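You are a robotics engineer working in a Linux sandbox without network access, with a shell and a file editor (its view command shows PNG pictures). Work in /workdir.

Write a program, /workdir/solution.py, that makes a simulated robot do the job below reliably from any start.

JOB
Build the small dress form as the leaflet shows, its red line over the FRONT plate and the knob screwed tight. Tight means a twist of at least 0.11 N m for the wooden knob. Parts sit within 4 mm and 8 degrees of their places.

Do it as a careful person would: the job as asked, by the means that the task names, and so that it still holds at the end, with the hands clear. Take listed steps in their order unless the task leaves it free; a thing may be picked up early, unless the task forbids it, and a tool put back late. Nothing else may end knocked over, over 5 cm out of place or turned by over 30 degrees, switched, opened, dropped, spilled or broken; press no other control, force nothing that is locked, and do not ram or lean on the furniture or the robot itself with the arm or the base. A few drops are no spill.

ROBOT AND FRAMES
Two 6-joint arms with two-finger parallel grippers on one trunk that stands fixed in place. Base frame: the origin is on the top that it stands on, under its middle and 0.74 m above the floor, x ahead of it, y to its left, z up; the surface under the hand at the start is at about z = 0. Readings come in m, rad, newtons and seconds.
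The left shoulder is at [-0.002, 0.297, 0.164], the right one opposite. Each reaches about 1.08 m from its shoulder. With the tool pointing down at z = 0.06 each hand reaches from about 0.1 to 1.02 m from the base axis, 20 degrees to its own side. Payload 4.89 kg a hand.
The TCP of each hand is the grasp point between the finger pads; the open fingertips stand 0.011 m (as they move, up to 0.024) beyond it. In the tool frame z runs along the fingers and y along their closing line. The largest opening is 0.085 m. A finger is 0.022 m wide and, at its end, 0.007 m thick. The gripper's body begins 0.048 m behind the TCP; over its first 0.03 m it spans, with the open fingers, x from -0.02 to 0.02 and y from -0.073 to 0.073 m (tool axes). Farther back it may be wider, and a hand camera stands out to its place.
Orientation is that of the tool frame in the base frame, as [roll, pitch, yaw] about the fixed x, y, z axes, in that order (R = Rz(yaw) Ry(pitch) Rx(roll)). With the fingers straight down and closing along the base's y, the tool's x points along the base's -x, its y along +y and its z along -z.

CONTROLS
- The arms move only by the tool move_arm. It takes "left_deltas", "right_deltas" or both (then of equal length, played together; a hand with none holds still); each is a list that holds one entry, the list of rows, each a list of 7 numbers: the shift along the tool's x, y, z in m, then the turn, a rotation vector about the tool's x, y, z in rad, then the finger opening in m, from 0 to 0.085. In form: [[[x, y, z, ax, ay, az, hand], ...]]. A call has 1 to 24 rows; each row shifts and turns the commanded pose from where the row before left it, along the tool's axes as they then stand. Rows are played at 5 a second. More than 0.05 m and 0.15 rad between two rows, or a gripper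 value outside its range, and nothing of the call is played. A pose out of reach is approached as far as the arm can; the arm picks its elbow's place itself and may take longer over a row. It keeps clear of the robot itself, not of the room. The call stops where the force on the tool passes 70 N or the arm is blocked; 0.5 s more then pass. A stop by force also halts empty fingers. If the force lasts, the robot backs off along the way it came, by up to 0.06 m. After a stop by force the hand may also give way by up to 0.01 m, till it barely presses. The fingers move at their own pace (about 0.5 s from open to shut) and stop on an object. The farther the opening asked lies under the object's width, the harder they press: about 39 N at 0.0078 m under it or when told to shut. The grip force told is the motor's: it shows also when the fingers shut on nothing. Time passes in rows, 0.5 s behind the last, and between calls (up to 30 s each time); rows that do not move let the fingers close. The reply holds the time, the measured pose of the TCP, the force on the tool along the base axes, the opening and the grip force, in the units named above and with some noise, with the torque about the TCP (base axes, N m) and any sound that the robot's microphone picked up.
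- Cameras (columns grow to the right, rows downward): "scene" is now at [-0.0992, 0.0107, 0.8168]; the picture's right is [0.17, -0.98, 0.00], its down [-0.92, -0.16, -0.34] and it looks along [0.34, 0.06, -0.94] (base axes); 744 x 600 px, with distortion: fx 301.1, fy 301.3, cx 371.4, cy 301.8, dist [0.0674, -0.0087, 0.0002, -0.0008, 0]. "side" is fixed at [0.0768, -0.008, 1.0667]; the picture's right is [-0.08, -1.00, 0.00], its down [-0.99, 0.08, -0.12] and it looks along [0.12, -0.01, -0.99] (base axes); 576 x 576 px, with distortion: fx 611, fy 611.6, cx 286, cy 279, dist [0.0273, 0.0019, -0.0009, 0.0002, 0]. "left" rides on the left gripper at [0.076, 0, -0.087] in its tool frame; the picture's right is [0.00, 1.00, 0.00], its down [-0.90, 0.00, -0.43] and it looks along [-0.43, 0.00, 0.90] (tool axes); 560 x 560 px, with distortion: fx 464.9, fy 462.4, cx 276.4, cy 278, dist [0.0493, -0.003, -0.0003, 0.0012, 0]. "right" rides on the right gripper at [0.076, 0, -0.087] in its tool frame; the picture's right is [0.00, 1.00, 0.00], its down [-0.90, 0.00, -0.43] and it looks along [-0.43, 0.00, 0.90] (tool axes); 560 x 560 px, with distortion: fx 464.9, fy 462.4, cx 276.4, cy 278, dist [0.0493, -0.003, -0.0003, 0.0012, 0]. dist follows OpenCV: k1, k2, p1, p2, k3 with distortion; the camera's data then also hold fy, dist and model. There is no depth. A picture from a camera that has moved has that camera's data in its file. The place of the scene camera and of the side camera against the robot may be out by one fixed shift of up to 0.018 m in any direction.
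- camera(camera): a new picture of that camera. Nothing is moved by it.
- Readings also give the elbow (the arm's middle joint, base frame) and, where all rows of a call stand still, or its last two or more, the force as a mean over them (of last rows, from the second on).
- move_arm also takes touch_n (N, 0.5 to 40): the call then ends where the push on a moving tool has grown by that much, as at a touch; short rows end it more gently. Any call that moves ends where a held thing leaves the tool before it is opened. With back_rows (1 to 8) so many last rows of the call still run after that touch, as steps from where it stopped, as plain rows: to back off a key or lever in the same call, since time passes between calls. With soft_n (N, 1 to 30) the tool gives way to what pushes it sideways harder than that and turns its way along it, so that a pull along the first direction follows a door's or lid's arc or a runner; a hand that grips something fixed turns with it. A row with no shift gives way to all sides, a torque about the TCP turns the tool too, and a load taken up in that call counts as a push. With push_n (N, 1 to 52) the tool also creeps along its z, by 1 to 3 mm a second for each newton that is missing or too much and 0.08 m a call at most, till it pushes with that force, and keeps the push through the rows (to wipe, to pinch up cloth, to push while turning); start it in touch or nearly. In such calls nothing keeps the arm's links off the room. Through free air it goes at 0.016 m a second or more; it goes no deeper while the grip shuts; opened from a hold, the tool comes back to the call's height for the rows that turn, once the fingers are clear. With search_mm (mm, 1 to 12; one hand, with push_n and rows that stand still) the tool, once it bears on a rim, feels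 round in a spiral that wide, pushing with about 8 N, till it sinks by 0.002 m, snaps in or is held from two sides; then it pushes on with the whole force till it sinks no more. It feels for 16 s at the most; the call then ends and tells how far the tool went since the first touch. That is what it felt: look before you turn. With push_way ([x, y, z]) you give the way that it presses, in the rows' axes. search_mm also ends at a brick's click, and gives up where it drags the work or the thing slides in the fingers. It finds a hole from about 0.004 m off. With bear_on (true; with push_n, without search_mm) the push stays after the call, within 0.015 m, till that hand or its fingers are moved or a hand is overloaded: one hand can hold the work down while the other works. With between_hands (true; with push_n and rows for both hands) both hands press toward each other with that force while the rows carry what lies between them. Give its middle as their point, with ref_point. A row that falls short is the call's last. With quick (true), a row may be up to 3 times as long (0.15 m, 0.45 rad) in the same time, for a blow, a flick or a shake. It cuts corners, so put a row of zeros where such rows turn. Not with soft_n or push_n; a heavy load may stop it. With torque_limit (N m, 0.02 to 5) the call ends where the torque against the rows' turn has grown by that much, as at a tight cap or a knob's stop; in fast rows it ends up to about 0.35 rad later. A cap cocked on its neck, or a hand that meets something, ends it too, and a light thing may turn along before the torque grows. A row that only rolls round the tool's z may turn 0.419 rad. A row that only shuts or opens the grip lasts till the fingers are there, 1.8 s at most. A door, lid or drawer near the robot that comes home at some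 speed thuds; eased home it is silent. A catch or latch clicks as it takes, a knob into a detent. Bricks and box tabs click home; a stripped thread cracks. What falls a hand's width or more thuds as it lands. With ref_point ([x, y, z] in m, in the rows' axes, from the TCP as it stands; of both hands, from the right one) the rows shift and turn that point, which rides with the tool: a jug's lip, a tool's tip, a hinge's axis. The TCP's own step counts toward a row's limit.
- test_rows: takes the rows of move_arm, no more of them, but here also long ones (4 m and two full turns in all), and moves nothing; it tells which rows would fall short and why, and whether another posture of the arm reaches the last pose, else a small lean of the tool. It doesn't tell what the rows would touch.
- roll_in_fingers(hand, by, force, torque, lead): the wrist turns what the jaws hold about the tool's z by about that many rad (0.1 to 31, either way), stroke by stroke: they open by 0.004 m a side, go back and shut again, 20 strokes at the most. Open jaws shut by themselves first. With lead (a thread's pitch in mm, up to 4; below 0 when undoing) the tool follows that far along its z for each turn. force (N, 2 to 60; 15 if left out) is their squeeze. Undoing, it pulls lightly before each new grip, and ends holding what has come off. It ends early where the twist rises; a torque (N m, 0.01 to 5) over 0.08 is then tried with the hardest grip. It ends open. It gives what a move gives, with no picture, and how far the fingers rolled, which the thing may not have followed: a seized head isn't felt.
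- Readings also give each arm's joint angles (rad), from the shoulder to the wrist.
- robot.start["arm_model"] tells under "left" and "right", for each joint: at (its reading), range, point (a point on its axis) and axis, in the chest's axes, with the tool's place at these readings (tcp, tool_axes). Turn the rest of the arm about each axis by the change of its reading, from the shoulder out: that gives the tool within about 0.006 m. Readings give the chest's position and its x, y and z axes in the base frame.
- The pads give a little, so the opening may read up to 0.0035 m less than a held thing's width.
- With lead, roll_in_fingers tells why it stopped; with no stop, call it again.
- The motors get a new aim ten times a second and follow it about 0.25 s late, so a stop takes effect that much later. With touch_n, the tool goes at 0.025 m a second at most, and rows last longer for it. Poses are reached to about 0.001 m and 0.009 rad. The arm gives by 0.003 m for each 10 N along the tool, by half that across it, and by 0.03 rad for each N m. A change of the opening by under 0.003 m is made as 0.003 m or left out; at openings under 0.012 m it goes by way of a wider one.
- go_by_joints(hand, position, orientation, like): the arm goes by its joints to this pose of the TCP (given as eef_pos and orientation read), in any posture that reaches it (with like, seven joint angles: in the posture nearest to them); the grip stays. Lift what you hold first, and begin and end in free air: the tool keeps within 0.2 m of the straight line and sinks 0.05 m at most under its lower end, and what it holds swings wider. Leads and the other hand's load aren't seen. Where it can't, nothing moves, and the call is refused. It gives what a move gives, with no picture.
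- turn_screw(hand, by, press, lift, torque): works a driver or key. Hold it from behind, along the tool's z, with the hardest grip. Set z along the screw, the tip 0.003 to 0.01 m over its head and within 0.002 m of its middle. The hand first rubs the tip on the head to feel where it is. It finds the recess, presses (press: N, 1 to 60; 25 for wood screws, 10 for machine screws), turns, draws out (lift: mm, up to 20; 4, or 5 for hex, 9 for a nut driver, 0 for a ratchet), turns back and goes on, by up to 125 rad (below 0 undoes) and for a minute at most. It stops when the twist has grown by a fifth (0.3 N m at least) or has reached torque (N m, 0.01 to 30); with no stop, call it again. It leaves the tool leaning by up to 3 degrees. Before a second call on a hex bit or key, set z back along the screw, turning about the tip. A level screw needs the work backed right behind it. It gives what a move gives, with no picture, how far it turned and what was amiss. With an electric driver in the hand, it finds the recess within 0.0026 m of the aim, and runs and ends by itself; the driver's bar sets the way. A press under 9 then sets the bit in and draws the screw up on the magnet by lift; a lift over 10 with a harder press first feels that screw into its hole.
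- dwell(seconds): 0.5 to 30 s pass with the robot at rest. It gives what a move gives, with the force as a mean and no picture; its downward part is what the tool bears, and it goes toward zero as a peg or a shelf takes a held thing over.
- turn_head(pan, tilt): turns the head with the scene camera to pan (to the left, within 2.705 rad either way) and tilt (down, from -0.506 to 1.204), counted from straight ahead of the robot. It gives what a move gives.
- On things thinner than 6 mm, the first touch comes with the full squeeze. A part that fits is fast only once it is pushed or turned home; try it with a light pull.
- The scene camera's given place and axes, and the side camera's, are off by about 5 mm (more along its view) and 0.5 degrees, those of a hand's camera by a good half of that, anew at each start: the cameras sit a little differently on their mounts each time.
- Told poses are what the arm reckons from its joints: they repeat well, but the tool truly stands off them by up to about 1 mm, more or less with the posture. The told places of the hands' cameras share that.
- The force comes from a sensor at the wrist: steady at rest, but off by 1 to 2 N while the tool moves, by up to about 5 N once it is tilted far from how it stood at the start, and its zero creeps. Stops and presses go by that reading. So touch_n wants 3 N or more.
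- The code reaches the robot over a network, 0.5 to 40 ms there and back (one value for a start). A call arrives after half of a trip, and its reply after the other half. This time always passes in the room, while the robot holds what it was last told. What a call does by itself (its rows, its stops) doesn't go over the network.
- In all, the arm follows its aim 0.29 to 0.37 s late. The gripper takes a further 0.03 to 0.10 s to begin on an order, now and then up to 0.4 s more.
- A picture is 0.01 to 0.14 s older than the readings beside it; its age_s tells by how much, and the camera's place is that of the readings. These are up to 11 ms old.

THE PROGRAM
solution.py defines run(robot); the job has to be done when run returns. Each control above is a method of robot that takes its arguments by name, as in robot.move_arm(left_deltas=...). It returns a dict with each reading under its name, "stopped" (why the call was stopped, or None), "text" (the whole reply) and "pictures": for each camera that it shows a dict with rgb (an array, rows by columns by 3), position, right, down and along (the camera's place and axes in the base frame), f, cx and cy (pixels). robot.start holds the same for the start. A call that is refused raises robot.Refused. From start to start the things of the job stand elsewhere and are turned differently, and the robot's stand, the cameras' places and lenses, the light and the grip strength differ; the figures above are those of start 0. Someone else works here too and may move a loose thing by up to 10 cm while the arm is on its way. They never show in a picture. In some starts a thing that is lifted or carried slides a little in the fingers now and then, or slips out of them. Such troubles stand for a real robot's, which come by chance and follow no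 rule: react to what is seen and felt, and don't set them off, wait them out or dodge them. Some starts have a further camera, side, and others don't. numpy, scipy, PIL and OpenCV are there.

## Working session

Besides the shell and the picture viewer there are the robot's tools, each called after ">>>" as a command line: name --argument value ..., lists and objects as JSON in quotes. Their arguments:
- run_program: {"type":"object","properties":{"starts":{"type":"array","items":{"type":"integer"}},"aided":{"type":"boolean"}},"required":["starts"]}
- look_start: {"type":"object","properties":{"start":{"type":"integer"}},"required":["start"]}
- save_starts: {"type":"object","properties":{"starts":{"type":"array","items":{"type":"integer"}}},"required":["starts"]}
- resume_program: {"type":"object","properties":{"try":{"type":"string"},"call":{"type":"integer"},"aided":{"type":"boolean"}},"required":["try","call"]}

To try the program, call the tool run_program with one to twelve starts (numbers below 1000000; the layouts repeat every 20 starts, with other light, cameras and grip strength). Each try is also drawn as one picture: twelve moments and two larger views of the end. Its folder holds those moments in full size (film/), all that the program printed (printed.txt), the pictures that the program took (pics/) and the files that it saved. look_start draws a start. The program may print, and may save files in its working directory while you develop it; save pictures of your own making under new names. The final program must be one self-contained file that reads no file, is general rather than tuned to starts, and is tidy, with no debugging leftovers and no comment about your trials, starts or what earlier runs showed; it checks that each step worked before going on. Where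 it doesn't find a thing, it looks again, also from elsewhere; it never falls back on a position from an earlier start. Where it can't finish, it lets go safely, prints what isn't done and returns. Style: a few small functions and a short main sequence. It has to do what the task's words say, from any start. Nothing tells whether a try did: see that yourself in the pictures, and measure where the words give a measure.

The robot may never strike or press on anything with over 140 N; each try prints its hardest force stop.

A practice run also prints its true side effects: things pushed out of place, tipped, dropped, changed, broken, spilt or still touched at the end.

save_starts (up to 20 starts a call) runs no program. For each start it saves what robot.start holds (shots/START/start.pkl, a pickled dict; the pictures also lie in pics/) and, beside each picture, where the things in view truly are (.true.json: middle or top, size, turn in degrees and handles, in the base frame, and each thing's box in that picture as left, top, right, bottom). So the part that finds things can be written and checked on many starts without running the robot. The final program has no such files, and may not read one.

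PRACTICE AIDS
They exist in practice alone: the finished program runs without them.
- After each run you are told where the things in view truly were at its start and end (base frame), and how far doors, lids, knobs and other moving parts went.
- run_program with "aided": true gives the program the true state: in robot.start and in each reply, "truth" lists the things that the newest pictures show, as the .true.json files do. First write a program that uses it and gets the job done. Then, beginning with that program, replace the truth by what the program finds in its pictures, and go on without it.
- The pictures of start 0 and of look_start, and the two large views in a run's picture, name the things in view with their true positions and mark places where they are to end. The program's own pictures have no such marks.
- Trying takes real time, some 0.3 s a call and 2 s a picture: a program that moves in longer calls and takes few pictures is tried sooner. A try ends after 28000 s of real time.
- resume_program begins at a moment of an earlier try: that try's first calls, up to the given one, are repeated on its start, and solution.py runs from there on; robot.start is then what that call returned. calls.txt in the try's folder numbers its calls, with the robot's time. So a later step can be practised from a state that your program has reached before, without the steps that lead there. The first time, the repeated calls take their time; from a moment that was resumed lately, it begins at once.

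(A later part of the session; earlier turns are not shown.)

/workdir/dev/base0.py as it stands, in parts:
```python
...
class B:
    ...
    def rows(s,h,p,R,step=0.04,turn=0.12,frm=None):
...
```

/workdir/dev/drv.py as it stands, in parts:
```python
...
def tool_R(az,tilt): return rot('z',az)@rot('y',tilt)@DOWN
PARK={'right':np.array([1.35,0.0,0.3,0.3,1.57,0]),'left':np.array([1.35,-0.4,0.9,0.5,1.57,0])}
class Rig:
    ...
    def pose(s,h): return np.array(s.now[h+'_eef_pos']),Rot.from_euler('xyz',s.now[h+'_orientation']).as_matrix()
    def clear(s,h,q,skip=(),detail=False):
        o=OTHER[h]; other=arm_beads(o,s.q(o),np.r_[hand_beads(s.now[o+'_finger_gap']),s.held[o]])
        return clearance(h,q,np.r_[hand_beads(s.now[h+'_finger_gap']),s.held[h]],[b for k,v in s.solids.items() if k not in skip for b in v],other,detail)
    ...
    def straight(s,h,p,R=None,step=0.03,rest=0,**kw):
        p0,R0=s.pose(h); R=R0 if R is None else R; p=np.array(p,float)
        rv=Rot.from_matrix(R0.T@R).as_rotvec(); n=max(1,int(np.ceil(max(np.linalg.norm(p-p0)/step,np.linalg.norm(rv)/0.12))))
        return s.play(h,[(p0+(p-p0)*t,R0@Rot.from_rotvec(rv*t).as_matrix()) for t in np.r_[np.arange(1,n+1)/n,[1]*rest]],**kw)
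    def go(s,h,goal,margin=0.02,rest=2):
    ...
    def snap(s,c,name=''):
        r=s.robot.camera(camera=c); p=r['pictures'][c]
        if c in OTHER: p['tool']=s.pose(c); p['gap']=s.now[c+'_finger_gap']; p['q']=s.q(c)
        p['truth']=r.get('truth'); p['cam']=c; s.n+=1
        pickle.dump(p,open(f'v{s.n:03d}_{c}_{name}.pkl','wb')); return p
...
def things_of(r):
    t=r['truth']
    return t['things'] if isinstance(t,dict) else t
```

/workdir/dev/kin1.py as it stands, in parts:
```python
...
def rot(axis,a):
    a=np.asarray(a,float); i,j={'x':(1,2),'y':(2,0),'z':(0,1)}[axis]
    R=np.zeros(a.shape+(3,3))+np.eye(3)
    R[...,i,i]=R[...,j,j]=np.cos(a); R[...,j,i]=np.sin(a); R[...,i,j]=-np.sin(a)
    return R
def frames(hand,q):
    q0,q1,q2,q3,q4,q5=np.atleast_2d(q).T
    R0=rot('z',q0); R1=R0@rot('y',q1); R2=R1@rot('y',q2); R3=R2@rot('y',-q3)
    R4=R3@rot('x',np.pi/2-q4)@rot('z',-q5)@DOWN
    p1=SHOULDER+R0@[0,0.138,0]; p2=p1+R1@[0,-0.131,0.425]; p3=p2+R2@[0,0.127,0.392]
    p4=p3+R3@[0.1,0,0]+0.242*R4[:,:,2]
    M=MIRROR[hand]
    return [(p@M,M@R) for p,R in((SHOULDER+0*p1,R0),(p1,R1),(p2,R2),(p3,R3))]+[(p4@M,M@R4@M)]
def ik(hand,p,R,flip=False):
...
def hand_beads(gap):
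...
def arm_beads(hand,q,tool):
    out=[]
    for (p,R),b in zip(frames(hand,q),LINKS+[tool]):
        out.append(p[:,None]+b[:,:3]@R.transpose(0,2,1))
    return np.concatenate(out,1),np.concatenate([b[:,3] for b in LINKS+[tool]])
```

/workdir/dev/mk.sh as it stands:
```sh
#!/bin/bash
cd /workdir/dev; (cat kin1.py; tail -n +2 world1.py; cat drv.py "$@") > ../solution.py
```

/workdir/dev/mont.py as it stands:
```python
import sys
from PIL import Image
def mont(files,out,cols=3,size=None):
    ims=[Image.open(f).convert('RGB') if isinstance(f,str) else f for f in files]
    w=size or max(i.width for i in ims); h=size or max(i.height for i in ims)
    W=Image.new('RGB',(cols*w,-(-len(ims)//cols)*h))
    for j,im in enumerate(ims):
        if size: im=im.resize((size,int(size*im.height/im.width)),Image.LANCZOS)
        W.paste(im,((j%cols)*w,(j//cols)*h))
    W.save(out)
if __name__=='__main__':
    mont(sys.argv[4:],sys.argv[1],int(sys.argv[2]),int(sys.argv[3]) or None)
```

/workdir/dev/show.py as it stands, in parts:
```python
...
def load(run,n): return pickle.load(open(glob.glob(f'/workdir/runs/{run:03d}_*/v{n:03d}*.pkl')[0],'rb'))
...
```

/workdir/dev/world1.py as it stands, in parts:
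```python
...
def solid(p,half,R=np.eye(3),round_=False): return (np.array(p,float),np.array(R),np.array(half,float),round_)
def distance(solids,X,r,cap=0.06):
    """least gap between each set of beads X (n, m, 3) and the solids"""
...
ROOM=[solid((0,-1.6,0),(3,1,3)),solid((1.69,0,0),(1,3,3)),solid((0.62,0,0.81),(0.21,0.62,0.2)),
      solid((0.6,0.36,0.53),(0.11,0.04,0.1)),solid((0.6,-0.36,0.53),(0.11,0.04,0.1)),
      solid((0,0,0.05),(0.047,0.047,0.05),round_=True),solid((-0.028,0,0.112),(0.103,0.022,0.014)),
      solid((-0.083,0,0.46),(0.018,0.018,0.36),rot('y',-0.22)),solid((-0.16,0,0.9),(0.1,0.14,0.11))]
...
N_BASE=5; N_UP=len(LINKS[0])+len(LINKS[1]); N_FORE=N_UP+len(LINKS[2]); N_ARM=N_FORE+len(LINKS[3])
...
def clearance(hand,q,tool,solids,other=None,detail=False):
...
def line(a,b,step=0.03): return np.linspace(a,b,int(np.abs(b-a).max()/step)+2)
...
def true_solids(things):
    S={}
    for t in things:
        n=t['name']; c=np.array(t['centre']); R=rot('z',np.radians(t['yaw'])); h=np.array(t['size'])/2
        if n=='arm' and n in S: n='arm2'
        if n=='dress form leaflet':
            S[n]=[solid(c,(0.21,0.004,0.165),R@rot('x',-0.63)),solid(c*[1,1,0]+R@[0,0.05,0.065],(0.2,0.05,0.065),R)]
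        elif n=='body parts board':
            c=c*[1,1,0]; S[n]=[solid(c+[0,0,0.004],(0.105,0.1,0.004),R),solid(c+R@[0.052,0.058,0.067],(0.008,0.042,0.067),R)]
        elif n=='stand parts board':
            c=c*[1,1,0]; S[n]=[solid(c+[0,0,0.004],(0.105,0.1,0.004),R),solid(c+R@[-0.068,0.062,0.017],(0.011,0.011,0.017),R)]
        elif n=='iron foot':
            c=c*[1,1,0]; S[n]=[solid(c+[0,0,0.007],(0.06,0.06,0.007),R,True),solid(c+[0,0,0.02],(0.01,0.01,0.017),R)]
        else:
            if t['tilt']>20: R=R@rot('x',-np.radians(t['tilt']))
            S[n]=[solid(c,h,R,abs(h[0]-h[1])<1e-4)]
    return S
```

View /workdir/pics/a.png

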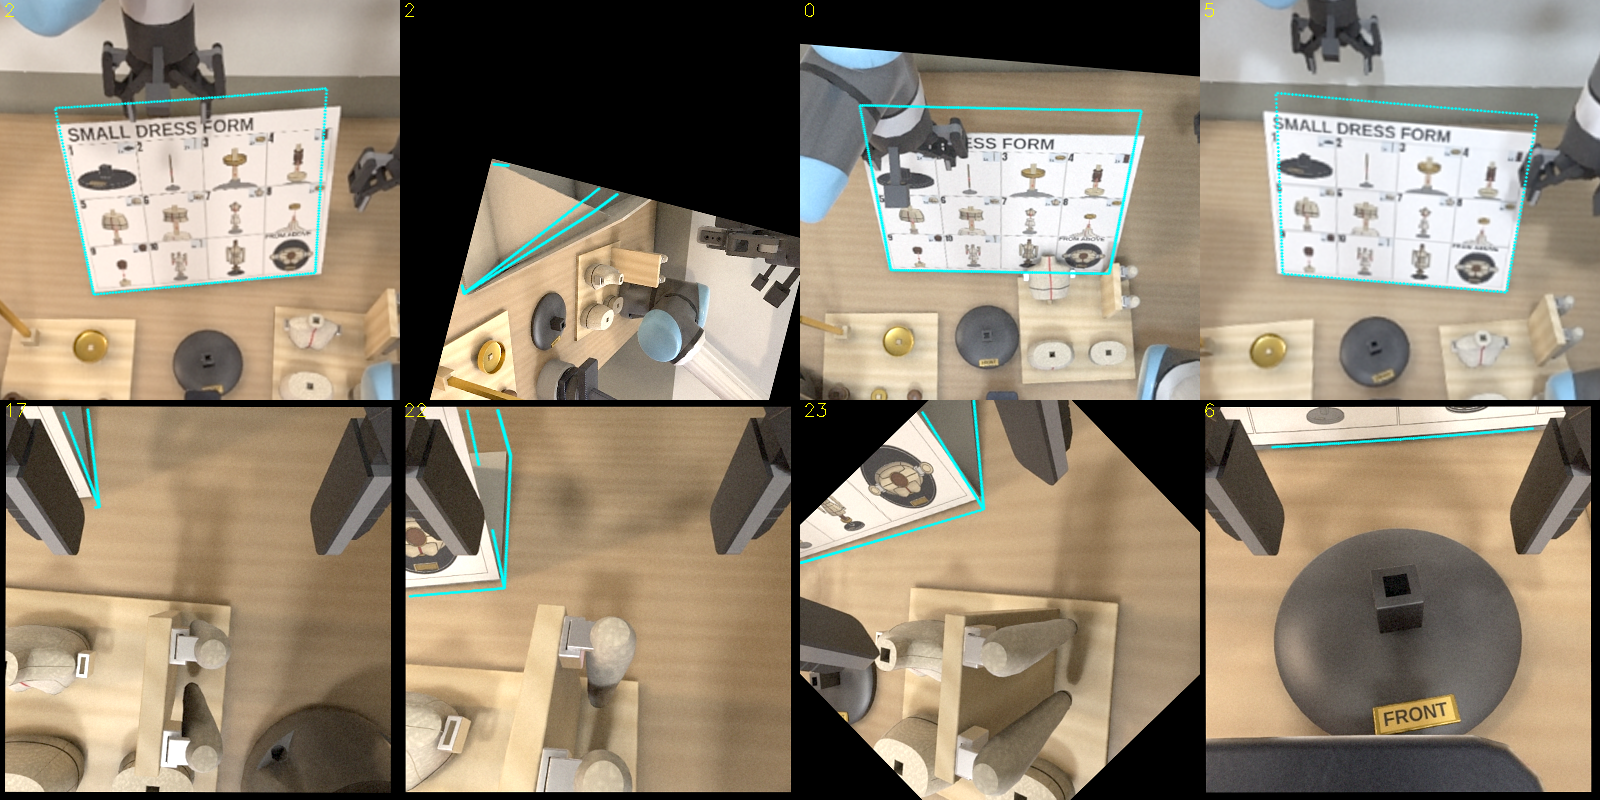

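```bash
cd /workdir/dev; python3 - <<'E'
s=open('world1.py').read()
s=s.replace("S[n]=[solid(c,(0.21,0.004,0.165),R@rot('x',-0.63)),solid(c*[1,1,0]+R@[0,0.05,0.065],(0.2,0.05,0.065),R)]","S[n]=[solid(c+R@[0,-0.028,0],(0.21,0.004,0.15),R@rot('x',-0.468)),solid(c+R@[0,0.065,0],(0.21,0.004,0.137),R@rot('x',0.219)),solid(c+R@[0,0.025,-0.07],(0.21,0.055,0.06),R)]")
s=s.replace("solid(c+R@[0.052,0.058,0.067],(0.008,0.042,0.067),R)","solid(c+R@[0.0605,0.0532,0.067],(0.0105,0.039,0.067),R)")
open('world1.py','w').write(s)
E
cat > e4.py <<'E'
def run(robot):
    np.set_printoptions(precision=3,suppress=True,linewidth=200)
    g=Rig(robot); g.solids=true_solids(things_of(robot.camera(camera='scene')))
    print(g.go('left',PARK['left']))
    h='right'; R=tool_R(np.pi,0); p=np.array([0.36,-0.4,0.06])
    g.go(h,ik(h,p,R)[0])
    def err(p,R): a,A=g.pose(h); return (a-p)*1000,Rot.from_matrix(A@R.T).as_rotvec()*1000
    for k in range(4): g.straight(h,p,R); print('same',*err(p,R))
    for k in range(3): g.now=robot.move_arm(right_deltas=[[[0,0,0,0,0,0,.085]]]); print('zero',*err(p,R))
    for k in range(6): g.now=robot.move_arm(right_deltas=[[[0.0003,0,0,0,0,0,.085]]]); print('step',*err(p,R))
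    for k in range(4): g.now=robot.move_arm(right_deltas=[[[0,0.0003,0,0,0,0,.085]]]); print('step',*err(p,R))
    for gap in (0.085,0.05,0.02,0.0):
        g.grip[h]=gap; g.straight(h,p,R,rest=3); print(g.now[h+'_finger_gap'],g.now[h+'_grasp_force']); g.snap(h,'pads')
    g.straight(h,p*[1,1,0]+[0,0,.03],R,rest=2); print(g.now['text'])
    g.straight(h,p*[1,1,0]+[0,0,.02],R,step=.001,rest=3); print(g.now['text'])
    for k in range(3): g.now=robot.move_arm(right_deltas=[[[0,0,0,0,0,0,0]]*2]); print('zero',g.pose(h)[0]*1000,g.now['right_force'])
    for k in range(2): g.now=robot.move_arm(right_deltas=[[[0,0,.001,0,0,0,0]]+[[0]*7]*2]); print('more',g.pose(h)[0]*1000,g.now['right_force'])
    g.straight(h,p*[1,1,0]+[0,0,.035],R,rest=2)
    for step in(0.005,0.002,0.001):
        g.straight(h,p*[1,1,0]+[0,0,.015],R,step=step,touch_n=4); print(step,g.now['text'])
        g.now=robot.move_arm(right_deltas=[[[0,0,0,0,0,0,0]]*2]); print('zero',g.pose(h)[0]*1000,g.now['right_force'])
        g.straight(h,p*[1,1,0]+[0,0,.035],R,rest=2); print(g.pose(h)[0]*1000)
    g.grip[h]=0.05; g.straight(h,p+[0,0,.1],R,rest=2)
    g.go(h,np.array([1.0,0.38,1.34,1.82,1.13,0]))
    rng=np.random.default_rng(0); out=[]
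    p0,R0=g.pose(h); g.solids={}
    while len(out)<150:
        p=np.array([rng.uniform(-.02,.2),rng.uniform(.05,.36),rng.uniform(.03,.25)]); R=tool_R(rng.uniform(0,6.28),rng.uniform(-.7,1.1))
        q=ik(h,p,R)
        if np.isnan(q).any() or abs(q[0,5])>2.5: continue
        c=g.clear(h,q,detail=True)[0]
        if not 0.0<c.min()<0.045 or np.sort(c)[1]<c.min()+0.015: continue
        Q=line(g.q(h),q[0],0.3)[1:]; P,RR=frames(h,Q)[-1]; rows=[]; a,A=p0,R0
        if g.clear(h,Q).min()<c.min()-1e-4: continue
        for b,B in zip(P,RR): rows.append([*map(float,A.T@(b-a)),*map(float,Rot.from_matrix(A.T@B).as_rotvec()),0.05]); a,A=b,B
        r=robot.test_rows(right_deltas=[rows]); out.append((q[0],c,r['text']))
    pickle.dump((out,g.q('left')),open('rows.pkl','wb'))
E
./mk.sh e4.py
```

```text
(no output)
```

>>> run_program --starts '[2]' --aided true

```text
start 2: the program ran to its end; ended at 73 s after 199 calls; force stops 1, the hardest at 70 N; side effects: none; picture: runs/006_start2/film.png
truly, at the start (base frame, m): iron foot middle [0.141, -0.008, 0.019], turned -81.0 degrees; square pole middle [0.181, 0.293, 0.131], turned -90.0 degrees; pin dish middle [0.164, 0.19, 0.021], turned -90.0 degrees; wooden column middle [0.069, 0.293, 0.029], turned -90.0 degrees; hip piece middle [0.093, -0.167, 0.033], turned -95.0 degrees; waist piece middle [0.082, -0.271, 0.022], turned -95.0 degrees; bust piece middle [0.187, -0.18, 0.046], turned -96.0 degrees; neck plate middle [0.064, 0.225, 0.013], turned -90.0 degrees; arm middle [0.159, -0.302, 0.083], turned -95.0 degrees; arm middle [0.21, -0.307, 0.083], turned -95.0 degrees; wooden knob middle [0.064, 0.159, 0.022], turned -90.0 degrees; dress form leaflet middle [0.388, 0.001, 0.133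], turned -84.0 degrees; body parts board middle [0.138, -0.224, 0.067], turned -95.0 degrees
truly, at the end (base frame, m): iron foot middle [0.141, -0.008, 0.019], turned -81.0 degrees; square pole middle [0.181, 0.293, 0.131], turned -90.0 degrees; pin dish middle [0.164, 0.19, 0.021], turned -90.0 degrees; wooden column middle [0.069, 0.293, 0.029], turned -90.0 degrees; hip piece middle [0.124, -0.189, 0.033], turned -88.0 degrees; waist piece middle [0.126, -0.293, 0.022], turned -89.0 degrees; bust piece middle [0.219, -0.191, 0.046], turned -89.0 degrees; neck plate middle [0.064, 0.225, 0.013], turned -90.0 degrees; arm middle [0.207, -0.315, 0.083], turned -88.0 degrees; arm middle [0.256, -0.313, 0.083], turned -88.0 degrees; wooden knob middle [0.064, 0.159, 0.022], turned -90.0 degrees; stand parts board middle [0.119, 0.225, 0.017], turned -90.0 degrees; dress form leaflet middle [0.388, 0.001, 0.133], turned -84.0 degrees
y as much as was asked; the commanded pose now lies on the row's line, as far along as the tool got
0.002 time: 49.4
left_eef_pos: [-0.0435, 0.2718, 0.6579]
left_orientation: [3.14, 0.0, 1.791]
left_force: [0.6, 0.3, 1.5]
left_moment: [-0.05, 0.06, -0.01]
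left_finger_gap: 0.0851
left_grasp_force: 0.2
left_joint angles: [1.351, -0.4, 0.0, 0.899, 0.499, 1.573, 0.0]
left_elbow: [0.0172, 0.5799, 0.5563]
right_eef_pos: [0.3597, -0.3999, 0.0236]
right_orientation: [-3.14, 0.0, -0.002]
right_force: [-11.0, 4.6, 31.3]
right_moment: [0.11, 0.26, 0.02]
right_finger_gap: 0.0
right_grasp_force: 20.6
right_joint angles: [-0.396, -0.138, 0.0, 2.66, 2.522, 1.569, 2.747]
right_elbow: [0.009, -0.3911, 0.585]
right joints allow a turn about the tool's z of: [0.175, -5.76]
chest position: [0.0, -0.0001, 0.164]
chest axes: [[1.0, 0.0, -0.0001], [0.0, 1.0, 0.0], [0.0001, 0.0, 1.0]]
head pan, tilt: [-0.04, 1.129]
stops so far: 1, the hardest at 70 N
stopped in row 8 (right hand): the force on the tool changed by as much as was asked; the commanded pose now lies on the row's line, as far along as the tool got
zero [ 359.5 -399.8   23.8] [0.1, 0.0, 0.6]
[ 359.9 -400.2   35. ]
STOP stopped in row 14 (right hand): the force on the tool changed by as much as was asked; the commanded pose now lies on the row's line, as far along as the tool got
0.001 time: 54.9
left_eef_pos: [-0.0436, 0.2718, 0.6578]
left_orientation: [3.14, 0.0, 1.791]
left_force: [0.2, -0.1, 0.8]
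left_moment: [0.01, 0.03, -0.01]
left_finger_gap: 0.0851
left_grasp_force: 0.0
left_joint angles: [1.351, -0.4, 0.0, 0.899, 0.499, 1.573, 0.0]
left_elbow: [0.0172, 0.5799, 0.5563]
right_eef_pos: [0.3602, -0.4002, 0.0239]
right_orientation: [-3.14, 0.003, 0.0]
right_force: [0.2, -0.4, 0.6]
right_moment: [0.06, -0.01, 0.01]
right_finger_gap: 0.0
right_grasp_force: 20.5
right_joint angles: [-0.396, -0.136, 0.0, 2.656, 2.517, 1.571, 2.747]
right_elbow: [0.0089, -0.3909, 0.5849]
right joints allow a turn about the tool's z of: [0.175, -5.76]
chest position: [0.0, -0.0001, 0.164]
chest axes: [[1.0, 0.0, 0.0], [0.0, 1.0, 0.0], [0.0, 0.0, 1.0]]
head pan, tilt: [-0.04, 1.129]
stops so far: 1, the hardest at 70 N
stopped in row 14 (right hand): the force on the tool changed by as much as was asked; the commanded pose now lies on the row's line, as far along as the tool got
zero [ 360.2 -400.2   23.9] [-0.3, -0.3, 0.3]
[ 360.  -400.2   34.6]
go right [1.   0.38 1.34 1.82 1.13 0.  ] c -0.025 0.031 4 37 4.9s err 0.006 [ 1.  -0.   0.3]
```

```bash
cd /workdir; grep -v -E "^(left_|chest|head|right_(or|el|jo|fi|gr)|right joints)" runs/006_start2/printed.txt | cut -c1-260 | head -75; cd dev; python3 - <<'E'
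import pickle,numpy as np
out,ql=pickle.load(open('../runs/006_start2/rows.pkl','rb'))
from collections import Counter
import re
print(Counter(re.sub(r'[-\d.]+','#',t)[:200] for q,c,t in out).most_common(8))
E
```

```text
go left [ 1.35 -0.4   0.9   0.5   1.57  0.  ] c -0.015 0.060 2 21 2.1s err 0.003 [0.5 0.6 0.3]
True
go right [-0.4  -0.27  2.61  2.34  1.57  2.75] c 0.039 -0.026 4 29 5.2s err 0.005 [-0.2 -0.5  0.5]
same [-0.3  0.2 -0.8] [ 0.59  -2.001 -2.999]
same [-0.2  0.3  0. ] [1.57  9.004 4.993]
same [ 0.6 -0.5  0.3] [-0.41  -3.    -2.001]
same [-0.2 -0.3  0.4] [-0.412 -2.999 -3.001]
zero [-0.2 -0.3  0.4] [-0.412 -2.999 -3.001]
zero [-0.2 -0.3  0.4] [-0.412 -2.999 -3.001]
zero [-0.2 -0.3  0.4] [-0.412 -2.999 -3.001]
step [-0.2 -0.3  0.4] [-0.412 -2.999 -3.001]
step [0.8 0.2 0.4] [-0.412 -2.999 -3.001]
step [0.7 0.3 0.4] [-0.412 -2.999 -3.001]
step [0.7 0.3 0.4] [-0.412 -2.999 -3.001]
step [0.7 0.3 0.4] [-0.412 -2.999 -3.001]
step [1.9 0.4 0.4] [-0.412 -2.999 -3.001]
step [ 1.6 -0.6  0.2] [-0.412 -2.999 -3.001]
step [ 1.6 -0.7  0.2] [-0.412 -2.999 -3.001]
step [ 1.6 -0.7  0.2] [-0.412 -2.999 -3.001]
step [ 1.6 -0.7  0.2] [-0.412 -2.999 -3.001]
0.0851 0.0
0.05 0.0
0.0199 0.0
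0.0 20.8
time: 33.7
right_eef_pos: [0.3597, -0.3999, 0.0297]
right_force: [0.0, -0.2, 0.5]
right_mean force: [0.42, -0.33, 0.32]
right_moment: [0.04, 0.0, 0.0]
time: 37.0
right_eef_pos: [0.3598, -0.4, 0.0239]
right_force: [-3.9, 0.1, 13.8]
right_mean force: [-3.74, 0.38, 13.57]
right_moment: [0.16, 0.01, 0.02]
zero [ 359.8 -400.    23.9] [-3.5, 0.7, 13.5]
zero [ 359.8 -400.    23.9] [-3.7, 0.5, 13.4]
zero [ 359.8 -400.    23.9] [-3.9, 0.2, 13.3]
more [ 359.8 -400.    23.9] [-4.7, 0.5, 16.9]
more [ 359.8 -400.    23.9] [-5.7, 1.2, 19.7]
STOP stopped in row 3 (right hand): the force on the tool passed its limit at 70 N (the readings are from after the stop); the commanded pose is now the measured one
0.005 time: 44.9
right_eef_pos: [0.3601, -0.3999, 0.0238]
right_force: [-0.2, -0.4, 0.2]
right_moment: [0.07, -0.01, 0.0]
stops so far: 1, the hardest at 70 N
stopped in row 3 (right hand): the force on the tool passed its limit at 70 N (the readings are from after the stop); the commanded pose is now the measured one
zero [ 360.1 -399.9   23.8] [-0.1, -0.2, 0.4]
[ 359.9 -399.8   35.3]
STOP stopped in row 8 (right hand): the force on the tool changed by as much as was asked; the commanded pose now lies on the row's line, as far along as the tool got
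0.002 time: 49.4
right_eef_pos: [0.3597, -0.3999, 0.0236]
right_force: [-11.0, 4.6, 31.3]
right_moment: [0.11, 0.26, 0.02]
stops so far: 1, the hardest at 70 N
stopped in row 8 (right hand): the force on the tool changed by as much as was asked; the commanded pose now lies on the row's line, as far along as the tool got
zero [ 359.5 -399.8   23.8] [0.1, 0.0, 0.6]
[ 359.9 -400.2   35. ]
STOP stopped in row 14 (right hand): the force on the tool changed by as much as was asked; the commanded pose now lies on the row's line, as far along as the tool got
0.001 time: 54.9
right_eef_pos: [0.3602, -0.4002, 0.0239]
right_force: [0.2, -0.4, 0.6]
right_moment: [0.06, -0.01, 0.01]
stops so far: 1, the hardest at 70 N
stopped in row 14 (right hand): the force on the tool changed by as much as was asked; the commanded pose now lies on the row's line, as far along as the tool got
zero [ 360.2 -400.2   23.9] [-0.3, -0.3, 0.3]
[ 360.  -400.2   34.6]
go right [1.   0.38 1.34 1.82 1.13 0.  ] c -0.025 0.031 4 37 4.9s err 0.006 [ 1.  -0.   0.3]
[('every row is in reach', 128), ('right hand would fall short: row # (row #: the arm would meet the other arm; short by # m and # rad; no clear posture reaches the last pose from here; it does with the tool turned by [#, #, #] rad abo', 9), ('right hand would fall short: row # (row #: the arm would meet the other arm; short by # m and # rad; no clear posture reaches the last pose from here)', 8), ('right hand would fall short: row #, # (row #: the arm would meet the other arm; short by # m and # rad; no clear posture reaches the last pose from here)', 2), ('right hand would fall short: row #, # (row #: the arm would meet the other arm; short by # m and # rad; no clear posture reaches the last pose from here; it does with the tool turned by [#, #, #]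 rad ', 1), ("right hand would fall short: row # (row #: the arm would meet the robot's body; short by # m and # rad; no clear posture reaches the last pose from here)", 1), ('right hand would fall short: row # (row #: the arm would meet the other arm; short by # m and # rad; another posture of the arm reaches the last pose)', 1)]
```

View /workdir/runs/006_start2/film.png

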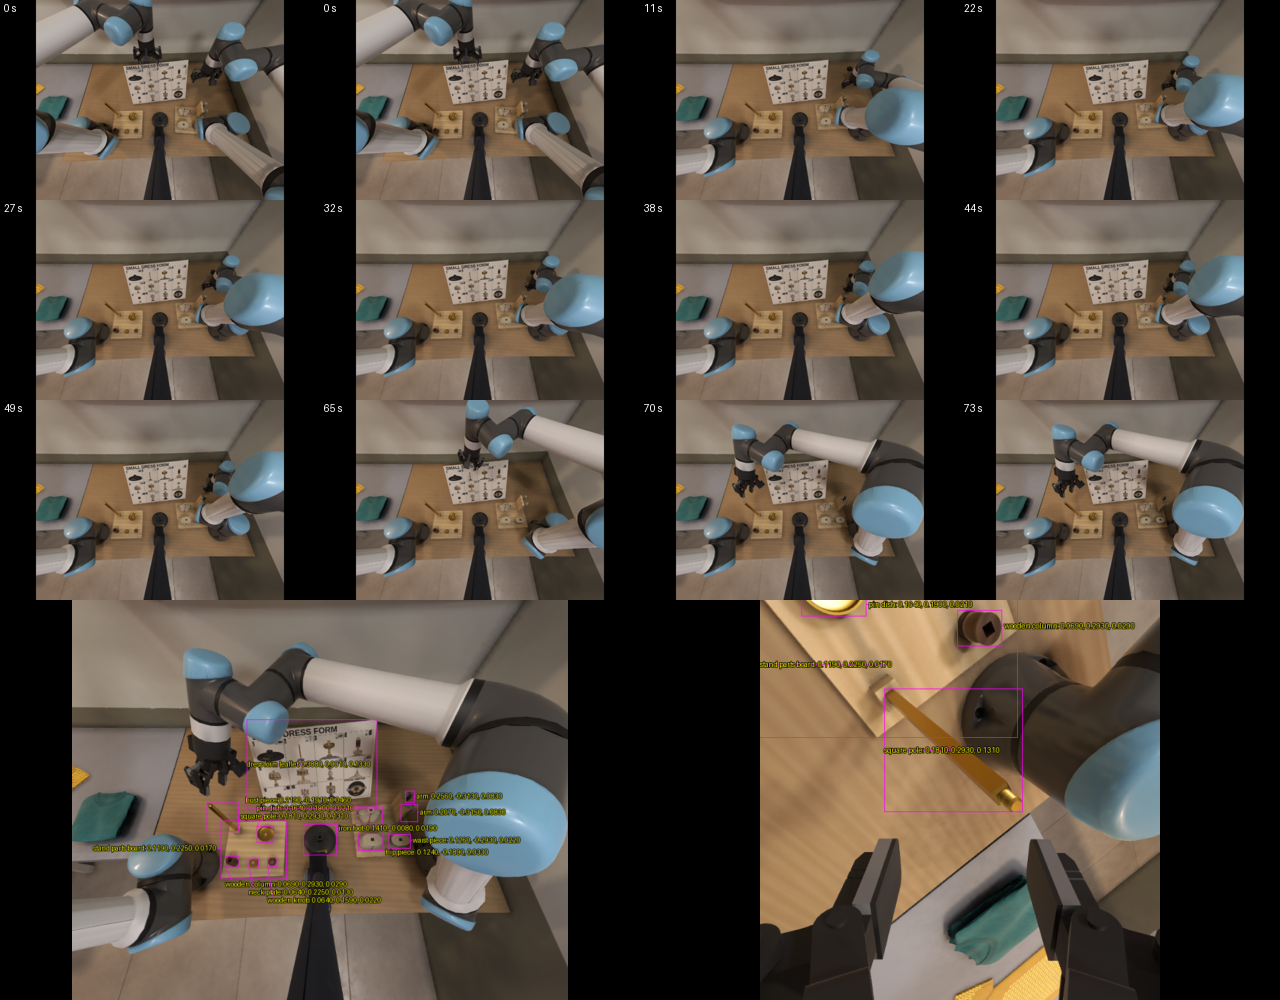

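```bash
cd /workdir/dev; python3 - <<'E'
import pickle,numpy as np,re
from world1 import *
out,ql=pickle.load(open('../runs/006_start2/rows.pkl','rb'))
X2,r2=arm_beads('left',ql,hand_beads(0.085))
rows=[]
for q,c,t in out:
    X,r=arm_beads('right',q,hand_beads(0.05)); D=np.linalg.norm(X[0][:,None]-X2[0],axis=2)-r[:,None]-r2; i,j=np.unravel_index(D.argmin(),D.shape)
    m=re.search(r'short by ([\d.]+)',t)
    rows.append((c.argmin(),round(c.min(),4),i-N_ARM,j,m.group(1) if m else '', 'other' if 'other arm' in t else 'body' if 'body' in t else ''))
for r in sorted(rows):
    if r[0]==4 or r[4]: print(*r,end=' | ')
print(); print(N_BASE,N_UP,N_FORE,N_ARM); print([ (r[0],r[1]) for r in sorted(rows) if r[0]!=4 and not r[4]][:30])
E
```

```text
0 0.0128 6 6 0.068 other | 4 0.0 50 4 0.014 other | 4 0.0007 26 4 0.026 other | 4 0.0016 50 4 0.008 other | 4 0.0029 34 3 0.018 other | 4 0.0031 34 3 0.056 other | 4 0.0036 15 4   | 4 0.0037 62 2 0.031 other | 4 0.0042 59 3 0.015 other | 4 0.0047 31 5 0.033 other | 4 0.0053 57 6 0.019 other | 4 0.0053 60 4 0.029 other | 4 0.007 55 2 0.071 other | 4 0.0073 50 6 0.004 other | 4 0.0076 34 4 0.01 other | 4 0.008 59 4 0.009 other | 4 0.0096 61 5 0.008 other | 4 0.011 15 4   | 4 0.0143 15 5   | 4 0.0143 60 5 0.035 other | 4 0.0148 34 3   | 4 0.015 58 4 0.018 other | 4 0.0155 62 3 0.012 body | 4 0.0171 6 6 0.039 other | 4 0.0176 33 5 0.016 other | 4 0.0177 31 2 0.016 other | 4 0.0177 31 3   | 4 0.0186 62 4   | 4 0.0216 14 4   | 4 0.022 62 7   | 4 0.0241 15 4   | 4 0.027 16 2   | 4 0.0289 15 4   | 4 0.0294 0 9   | 4 0.0296 50 4   | 4 0.0307 50 4   | 4 0.031 59 4   | 4 0.0316 14 4   | 4 0.0333 62 2   | 4 0.0337 50 2   | 4 0.0376 50 4   | 4 0.0382 50 6   | 4 0.0396 16 2   | 4 0.0422 26 2   | 
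5 23 38 43
[(np.int64(0), np.float64(0.0004)), (np.int64(0), np.float64(0.0005)), (np.int64(0), np.float64(0.0011)), (np.int64(0), np.float64(0.0013)), (np.int64(0), np.float64(0.0021)), (np.int64(0), np.float64(0.0027)), (np.int64(0), np.float64(0.0034)), (np.int64(0), np.float64(0.0039)), (np.int64(0), np.float64(0.0045)), (np.int64(0), np.float64(0.0045)), (np.int64(0), np.float64(0.0064)), (np.int64(0), np.float64(0.0067)), (np.int64(0), np.float64(0.0071)), (np.int64(0), np.float64(0.0079)), (np.int64(0), np.float64(0.0082)), (np.int64(0), np.float64(0.0089)), (np.int64(0), np.float64(0.0098)), (np.int64(0), np.float64(0.0102)), (np.int64(0), np.float64(0.0103)), (np.int64(0), np.float64(0.0105)), (np.int64(0), np.float64(0.0107)), (np.int64(0), np.float64(0.011)), (np.int64(0), np.float64(0.0113)), (np.int64(0), np.float64(0.0117)), (np.int64(0), np.float64(0.012)), (np.int64(0), np.float64(0.0122)), (np.int64(0), np.float64(0.0131)), (np.int64(0), np.float64(0.0143)), (np.int64(0), np.float64(0.0153)), (np.int64(0), np.float64(0.0165))]
```

>>> save_starts --starts '[20,21,22,23,24,25,26,27,28,29,30,31,32,33,34,35,36,37,38,39]'

```text
shots/20: start.pkl, pics/000_scene.true.json, pics/000_right.true.json, pics/000_left.true.json, pics/000_side.true.json
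shots/21: start.pkl, pics/000_scene.true.json, pics/000_right.true.json, pics/000_left.true.json, pics/000_side.true.json
shots/22: start.pkl, pics/000_scene.true.json, pics/000_right.true.json, pics/000_left.true.json, pics/000_side.true.json
shots/23: start.pkl, pics/000_scene.true.json, pics/000_right.true.json, pics/000_left.true.json, pics/000_side.true.json
shots/24: start.pkl, pics/000_scene.true.json, pics/000_right.true.json, pics/000_left.true.json, pics/000_side.true.json
shots/25: start.pkl, pics/000_scene.true.json, pics/000_right.true.json, pics/000_left.true.json, pics/000_side.true.json
start 26: the simulator could not run this start; take another
shots/27: start.pkl, pics/000_scene.true.json, pics/000_right.true.json, pics/000_left.true.json, pics/000_side.true.json
shots/28: start.pkl, pics/000_scene.true.json, pics/000_right.true.json, pics/000_left.true.json, pics/000_side.true.json
shots/29: start.pkl, pics/000_scene.true.json, pics/000_right.true.json, pics/000_left.true.json, pics/000_side.true.json
shots/30: start.pkl, pics/000_scene.true.json, pics/000_right.true.json, pics/000_left.true.json, pics/000_side.true.json
shots/31: start.pkl, pics/000_scene.true.json, pics/000_right.true.json, pics/000_left.true.json, pics/000_side.true.json
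shots/32: start.pkl, pics/000_scene.true.json, pics/000_right.true.json, pics/000_left.true.json, pics/000_side.true.json
shots/33: start.pkl, pics/000_scene.true.json, pics/000_right.true.json, pics/000_left.true.json, pics/000_side.true.json
shots/34: start.pkl, pics/000_scene.true.json, pics/000_right.true.json, pics/000_left.true.json, pics/000_side.true.json
shots/35: start.pkl, pics/000_scene.true.json, pics/000_right.true.json, pics/000_left.true.json, pics/000_side.true.json
shots/36: start.pkl, pics/000_scene.true.json, pics/000_right.true.json, pics/000_left.true.json, pics/000_side.true.json
shots/37: start.pkl, pics/000_scene.true.json, pics/000_right.true.json, pics/000_left.true.json, pics/000_side.true.json
shots/38: start.pkl, pics/000_scene.true.json, pics/000_right.true.json, pics/000_left.true.json, pics/000_side.true.json
shots/39: start.pkl, pics/000_scene.true.json, pics/000_right.true.json, pics/000_left.true.json, pics/000_side.true.json
```

```bash
cd /workdir/dev; python3 - <<'E'
import json,numpy as np,pickle,glob
from world1 import *
from collections import defaultdict
L=defaultdict(list)
def truth(n):
    T={}
    for f in glob.glob(f'../shots/{n}/pics/*.true.json'):
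        for t in json.load(open(f))['things']: T[(t['name'],tuple(t['centre']))]=t
    return list(T.values())
for n in range(40):
    T=truth(n); B={t['name']:t for t in T}
    for t in T:
        b='stand parts board' if t['name'] in('square pole','pin dish','wooden column','neck plate','wooden knob') else 'body parts board'
        if b not in B or 'board' in t['name'] or t['name'] in('iron foot','dress form leaflet'): continue
        l=rot('z',np.radians(B[b]['yaw'])).T@(np.array(t['centre'])-B[b]['centre']); nm=t['name']+('2' if t['name']=='arm' and l[1]>.05 else '')
        if t['tilt']<20: L[nm].append([l[0]*1e3,l[1]*1e3,t['foot_top_z'][0]*1e3,t['yaw']-B[b]['yaw']])
        else: print(n,t)
    s=pickle.load(open(f'../shots/{n}/start.pkl','rb'))
    if n in(0,1,2,3,20,21,22,23): print(n,B['iron foot']['centre'],B['iron foot']['yaw'],B['body parts board']['centre'],s['left_eef_pos'],s['right_eef_pos'],s['chest position'])
for k,v in L.items(): v=np.array(v); print(k,len(v),v.mean(0).round(1),v.std(0).round(1))
Q=np.array([[np.delete(pickle.load(open(f'../shots/{n}/start.pkl','rb'))[h+'_joint angles'],2) for h in('left','right')] for n in range(40)])
print(Q.min(0).round(2),Q.max(0).round(2))
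for h,i in(('left',0),('right',1)):
    P=frames(h,Q[:,i])[-1][0]; print(h,P.min(0).round(3),P.max(0).round(3),clearance(h,Q[:,i],hand_beads(.085),[],None,True).min(0))
E
```

```text
0 {'name': 'bust piece', 'centre': [0.28, -0.086, 0.046], 'size': [0.094, 0.053, 0.076], 'yaw': -86.0, 'tilt': 65, 'foot_top_z': [0.004, 0.087], 'box': [-13, -10, 72, 86]}
0 [0.173, 0.028, 0.019] -86.0 [0.19, -0.138, 0.067] [0.3712, 0.1125, 0.3542] [0.4427, -0.3442, 0.2635] [0.0001, -0.0001, 0.1641]
1 [0.146, 0.018, 0.019] -83.0 [0.141, -0.187, 0.067] [0.3835, 0.0626, 0.3375] [0.3858, -0.2764, 0.2696] [0.0002, -0.0001, 0.1639]
2 [0.141, -0.008, 0.019] -81.0 [0.138, -0.224, 0.067] [0.3857, 0.0484, 0.3298] [0.2908, -0.2573, 0.2686] [0.0, -0.0001, 0.164]Traceback (most recent call last):
  File "<stdin>", line 19, in <module>
KeyError: 'body parts board'
```

```bash
cd /workdir/dev; cat > tr.py <<'E'
import json,numpy as np,pickle,glob
def truth(n):
    T={}
    for f in glob.glob(f'/workdir/shots/{n}/pics/*.true.json'):
        for t in json.load(open(f))['things']: T[(t['name'],tuple(t['centre']))]=t
    return list(T.values())
E
python3 - <<'E'
from tr import *
from world1 import *
from collections import defaultdict
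L=defaultdict(list); N=[n for n in range(40) if n!=26]
for n in N:
    T=truth(n); B={t['name']:t for t in T}
    for t in T:
        b='stand parts board' if t['name'] in('square pole','pin dish','wooden column','neck plate','wooden knob') else 'body parts board'
        if b not in B or 'board' in t['name'] or t['name'] in('iron foot','dress form leaflet'): continue
        l=rot('z',np.radians(B[b]['yaw'])).T@(np.array(t['centre'])-B[b]['centre']); nm=t['name']+('2' if t['name']=='arm' and l[1]>.05 else '')
        if t['tilt']<20: L[nm].append([l[0]*1e3,l[1]*1e3,t['foot_top_z'][0]*1e3,t['yaw']-B[b]['yaw']])
        else: print(n,t)
for n in range(20):
  for k in(n,n+20):
    if k==26: continue
    B={t['name']:t for t in truth(k)}; f=lambda a:(B[a]['centre'][:2],B[a]['yaw']) if a in B else None
    print(k,f('iron foot'),f('hip piece'),f('pin dish'),f('dress form leaflet'),B['iron foot']['foot_top_z'][0])
for k,v in L.items(): v=np.array(v); print(k,len(v),v.mean(0).round(1),v.std(0).round(1))
Q=np.array([[np.delete(pickle.load(open(f'../shots/{n}/start.pkl','rb'))[h+'_joint angles'],2) for h in('left','right')] for n in N])
print(Q.min(0).round(2),Q.max(0).round(2))
for h,i in(('left',0),('right',1)):
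    P=frames(h,Q[:,i])[-1][0]; print(h,P.min(0).round(3),P.max(0).round(3),clearance(h,Q[:,i],hand_beads(.085),[],None,True).min(0))
E
```

```text
0 {'name': 'bust piece', 'centre': [0.28, -0.086, 0.046], 'size': [0.094, 0.053, 0.076], 'yaw': -86.0, 'tilt': 65, 'foot_top_z': [0.004, 0.087], 'box': [-13, -10, 72, 86]}
20 {'name': 'bust piece', 'centre': [0.28, -0.086, 0.046], 'size': [0.094, 0.053, 0.076], 'yaw': -86.0, 'tilt': 65, 'foot_top_z': [0.004, 0.087]}
0 ([0.173, 0.028], -86.0) ([0.139, -0.089], -86.0) ([0.164, 0.19], -90.0) ([0.394, 0.0], -91.0) 0.0
20 ([0.173, 0.028], -86.0) ([0.139, -0.089], -86.0) ([0.164, 0.19], -90.0) ([0.394, 0.0], -91.0) 0.0
1 ([0.146, 0.018], -83.0) ([0.098, -0.129], -97.0) ([0.157, 0.188], -92.0) ([0.374, -0.011], -83.0) 0.0
21 ([0.146, 0.018], -83.0) ([0.098, -0.129], -97.0) ([0.157, 0.188], -92.0) ([0.374, -0.011], -83.0) 0.0
2 ([0.141, -0.008], -81.0) ([0.093, -0.167], -95.0) ([0.164, 0.19], -90.0) ([0.388, 0.001], -84.0) 0.0
22 ([0.141, -0.008], -81.0) ([0.093, -0.167], -95.0) ([0.164, 0.19], -90.0) ([0.388, 0.001], -84.0) 0.0
3 ([0.146, -0.012], -80.0) ([0.08, -0.184], -91.0) ([0.162, 0.191], -92.0) ([0.409, 0.013], -101.0) 0.0
23 ([0.146, -0.012], -80.0) ([0.08, -0.184], -91.0) ([0.162, 0.191], -92.0) ([0.409, 0.013], -101.0) 0.0
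4 ([0.143, -0.026], -100.0) ([0.08, -0.184], -89.0) ([0.164, 0.19], -90.0) ([0.401, 0.037], -85.0) 0.0
24 ([0.143, -0.026], -100.0) ([0.08, -0.184], -89.0) ([0.164, 0.19], -90.0) ([0.401, 0.037], -85.0) 0.0
5 ([0.174, 0.019], -71.0) ([0.069, -0.156], -86.0) ([0.17, 0.193], -86.0) ([0.396, -0.018], -95.0) 0.0
25 ([0.174, 0.019], -71.0) ([0.069, -0.156], -86.0) ([0.17, 0.193], -86.0) ([0.396, -0.018], -95.0) 0.0
6 ([0.154, 0.0], -124.0) ([0.082, -0.187], -91.0) ([0.164, 0.19], -90.0) ([0.39, 0.007], -101.0) 0.0
7 ([0.169, 0.014], -76.0) ([0.053, -0.177], -76.0) ([0.164, 0.19], -90.0) ([0.365, 0.01], -92.0) 0.0
27 ([0.169, 0.014], -76.0) ([0.053, -0.177], -76.0) ([0.164, 0.19], -90.0) ([0.365, 0.01], -92.0) 0.0
8 ([0.146, -0.027], -79.0) ([0.106, -0.187], -97.0) ([0.154, 0.196], -94.0) ([0.396, -0.032], -103.0) 0.0
28 ([0.146, -0.027], -79.0) ([0.106, -0.187], -97.0) ([0.154, 0.196], -94.0) ([0.396, -0.032], -103.0) 0.0
9 ([0.157, -0.025], -82.0) ([0.146, -0.192], -89.0) ([0.156, 0.2], -93.0) ([0.409, -0.024], -93.0) 0.0
29 ([0.157, -0.025], -82.0) ([0.146, -0.192], -89.0) ([0.156, 0.2], -93.0) ([0.409, -0.024], -93.0) 0.0
10 ([0.168, 0.003], -105.0) ([0.086, -0.154], -90.0) ([0.167, 0.188], -89.0) ([0.403, -0.035], -79.0) 0.0
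30 ([0.168, 0.003], -105.0) ([0.086, -0.154], -90.0) ([0.167, 0.188], -89.0) ([0.403, -0.035], -79.0) 0.0
11 ([0.138, 0.028], -88.0) ([0.105, -0.16], -92.0) ([0.164, 0.19], -90.0) ([0.39, -0.013], -86.0) 0.0
31 ([0.138, 0.028], -88.0) ([0.105, -0.16], -92.0) ([0.164, 0.19], -90.0) ([0.39, -0.013], -86.0) 0.0
12 ([0.162, -0.038], -86.0) ([0.073, -0.176], -89.0) ([0.164, 0.188], -90.0) ([0.375, -0.037], -82.0) 0.0
32 ([0.162, -0.038], -86.0) ([0.073, -0.176], -89.0) ([0.164, 0.188], -90.0) ([0.375, -0.037], -82.0) 0.0
13 ([0.151, -0.006], -118.0) ([0.25, -0.274], -63.0) ([0.166, 0.2], -90.0) ([0.417, 0.046], -77.0) 0.0
33 ([0.151, -0.006], -118.0) ([0.25, -0.274], -63.0) ([0.166, 0.2], -90.0) ([0.417, 0.046], -77.0) 0.0
14 ([0.158, -0.026], -107.0) ([0.073, -0.176], -89.0) ([0.164, 0.19], -90.0) ([0.412, 0.006], -97.0) 0.0
34 ([0.158, -0.026], -107.0) ([0.073, -0.176], -89.0) ([0.164, 0.19], -90.0) ([0.412, 0.006], -97.0) 0.0
15 ([0.143, 0.024], -80.0) ([0.11, -0.187], -96.0) ([0.163, 0.2], -90.0) ([0.368, -0.006], -84.0) 0.0
35 ([0.143, 0.023], -80.0) ([0.11, -0.187], -96.0) ([0.163, 0.2], -90.0) ([0.368, -0.006], -84.0) 0.0
16 ([0.139, 0.008], -93.0) ([0.091, -0.182], -69.0) ([0.155, 0.193], -92.0) ([0.386, -0.008], -99.0) 0.0
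36 ([0.139, 0.008], -93.0) ([0.091, -0.182], -69.0) ([0.155, 0.193], -92.0) ([0.386, -0.008], -99.0) 0.0
17 ([0.169, -0.01], -76.0) ([0.076, -0.156], -89.0) ([0.164, 0.19], -90.0) ([0.359, -0.003], -91.0) 0.0
37 ([0.169, -0.01], -76.0) ([0.076, -0.156], -89.0) ([0.164, 0.19], -90.0) ([0.359, -0.003], -91.0) 0.0
18 ([0.147, -0.003], -72.0) ([0.094, -0.16], -92.0) ([0.161, 0.19], -92.0) ([0.388, -0.02], -104.0) 0.0
38 ([0.147, -0.003], -72.0) ([0.094, -0.16], -92.0) ([0.161, 0.19], -92.0) ([0.388, -0.02], -104.0) 0.0
19 ([0.182, 0.011], -113.0) ([0.109, -0.16], -101.0) ([0.214, 0.19], -90.0) ([0.454, 0.028], -98.0) 0.0
39 ([0.182, 0.011], -113.0) ([0.109, -0.16], -101.0) ([0.214, 0.19], -90.0) ([0.454, 0.028], -98.0) 0.0
square pole 2 [-68.1  61.8   8.    0. ] [0.1 0.2 0.  0. ]
pin dish 2 [34.7 45.1 14.   0. ] [0.3 0.1 0.  0. ]
wooden column 2 [-68.1 -50.2   8.    0. ] [0.1 0.2 0.  0. ]
hip piece 34 [-52.1 -50.2   8.   -0.1] [0.7 0.6 0.  0.8]
waist piece 34 [ 51.9 -51.8   8.   -0.1] [0.7 0.7 0.  0.8]
neck plate 2 [ -0. -55.   8.   0.] [0. 0. 0. 0.]
arm 34 [76.1 28.7 21.  -0.1] [0.4 1.  0.  0.2]
arm2 34 [76.2 78.8 21.  -0.1] [0.6 1.  0.  0.2]
wooden knob 2 [ 66.  -54.9   8.    0. ] [0.  0.1 0.  0. ]
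bust piece 32 [-47.9  44.8   8.   -0.3] [0.5 0.7 0.  0.7]
[[ 0.31 -0.18  1.11  1.54  1.57  0.31]
 [-0.42 -0.66  1.37  1.34  1.57 -0.42]] [[0.72 0.45 1.71 1.83 1.57 0.72]
 [0.27 0.34 2.22 1.76 1.57 0.27]]
left [ 0.371 -0.055  0.232] [0.641 0.131 0.355] [-0.01565253  0.06        0.06        0.06        1.        ]
right [ 0.278 -0.414  0.262] [ 0.653 -0.135  0.363] [-0.06954115  0.06        0.06        0.06        1.        ]
```

```bash
cd /workdir/dev; python3 - <<'E'
from tr import *
from world1 import *
for n in range(20):
    s=pickle.load(open(f'../shots/{n}/start.pkl','rb'))
    for h in('left','right'):
        q=np.delete(s[h+'_joint angles'],2); X,r=arm_beads(h,q,hand_beads(.085))
        for k,S in enumerate(ROOM):
            d=np.array([distance([S],X[:,[i]],r[[i]])[0] for i in range(N_BASE,len(r))])
            if d.min()<0.01: i=d.argmin()+N_BASE; print(n,h,k,round(d.min(),3),i,X[0,i].round(3),r[i].round(3))
E
python3 mont.py ../pics/a.png 3 500 ../shots/13/pics/000_scene.png ../shots/19/pics/000_scene.png ../shots/27/pics/000_scene.png ../shots/13/pics/000_side.png ../shots/29/pics/000_side.png ../shots/34/pics/000_side.png
```

```text
0 left 2 -0.004 43 [0.371 0.113 0.62 ] 0.043
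0 right 4 0.004 43 [ 0.443 -0.344  0.529] 0.043
1 left 2 -0.016 43 [0.384 0.063 0.603] 0.043
2 left 2 -0.015 43 [0.385 0.048 0.596] 0.043
3 right 4 -0.023 33 [ 0.575 -0.3    0.514] 0.043
4 left 2 -0.007 43 [ 0.389 -0.001  0.581] 0.043
8 left 2 -0.008 43 [ 0.559 -0.055  0.575] 0.043
9 right 4 -0.005 43 [ 0.513 -0.282  0.537] 0.043
10 left 2 -0.01 43 [0.387 0.038 0.587] 0.043
12 left 2 -0.014 43 [0.387 0.02  0.592] 0.043
12 right 4 -0.023 33 [ 0.574 -0.3    0.514] 0.043
14 left 2 -0.004 43 [0.556 0.072 0.571] 0.043
15 left 2 -0.011 43 [0.384 0.058 0.593] 0.043
15 right 2 0.004 43 [ 0.363 -0.306  0.624] 0.043
16 right 2 -0.014 43 [ 0.381 -0.284  0.625] 0.043
18 left 2 -0.015 43 [0.382 0.072 0.606] 0.043
19 left 2 0.001 43 [0.473 0.039 0.566] 0.043
19 right 1 -0.006 43 [ 0.653 -0.282  0.537] 0.043
19 right 4 -0.07 36 [ 0.554 -0.347  0.514] 0.043
```

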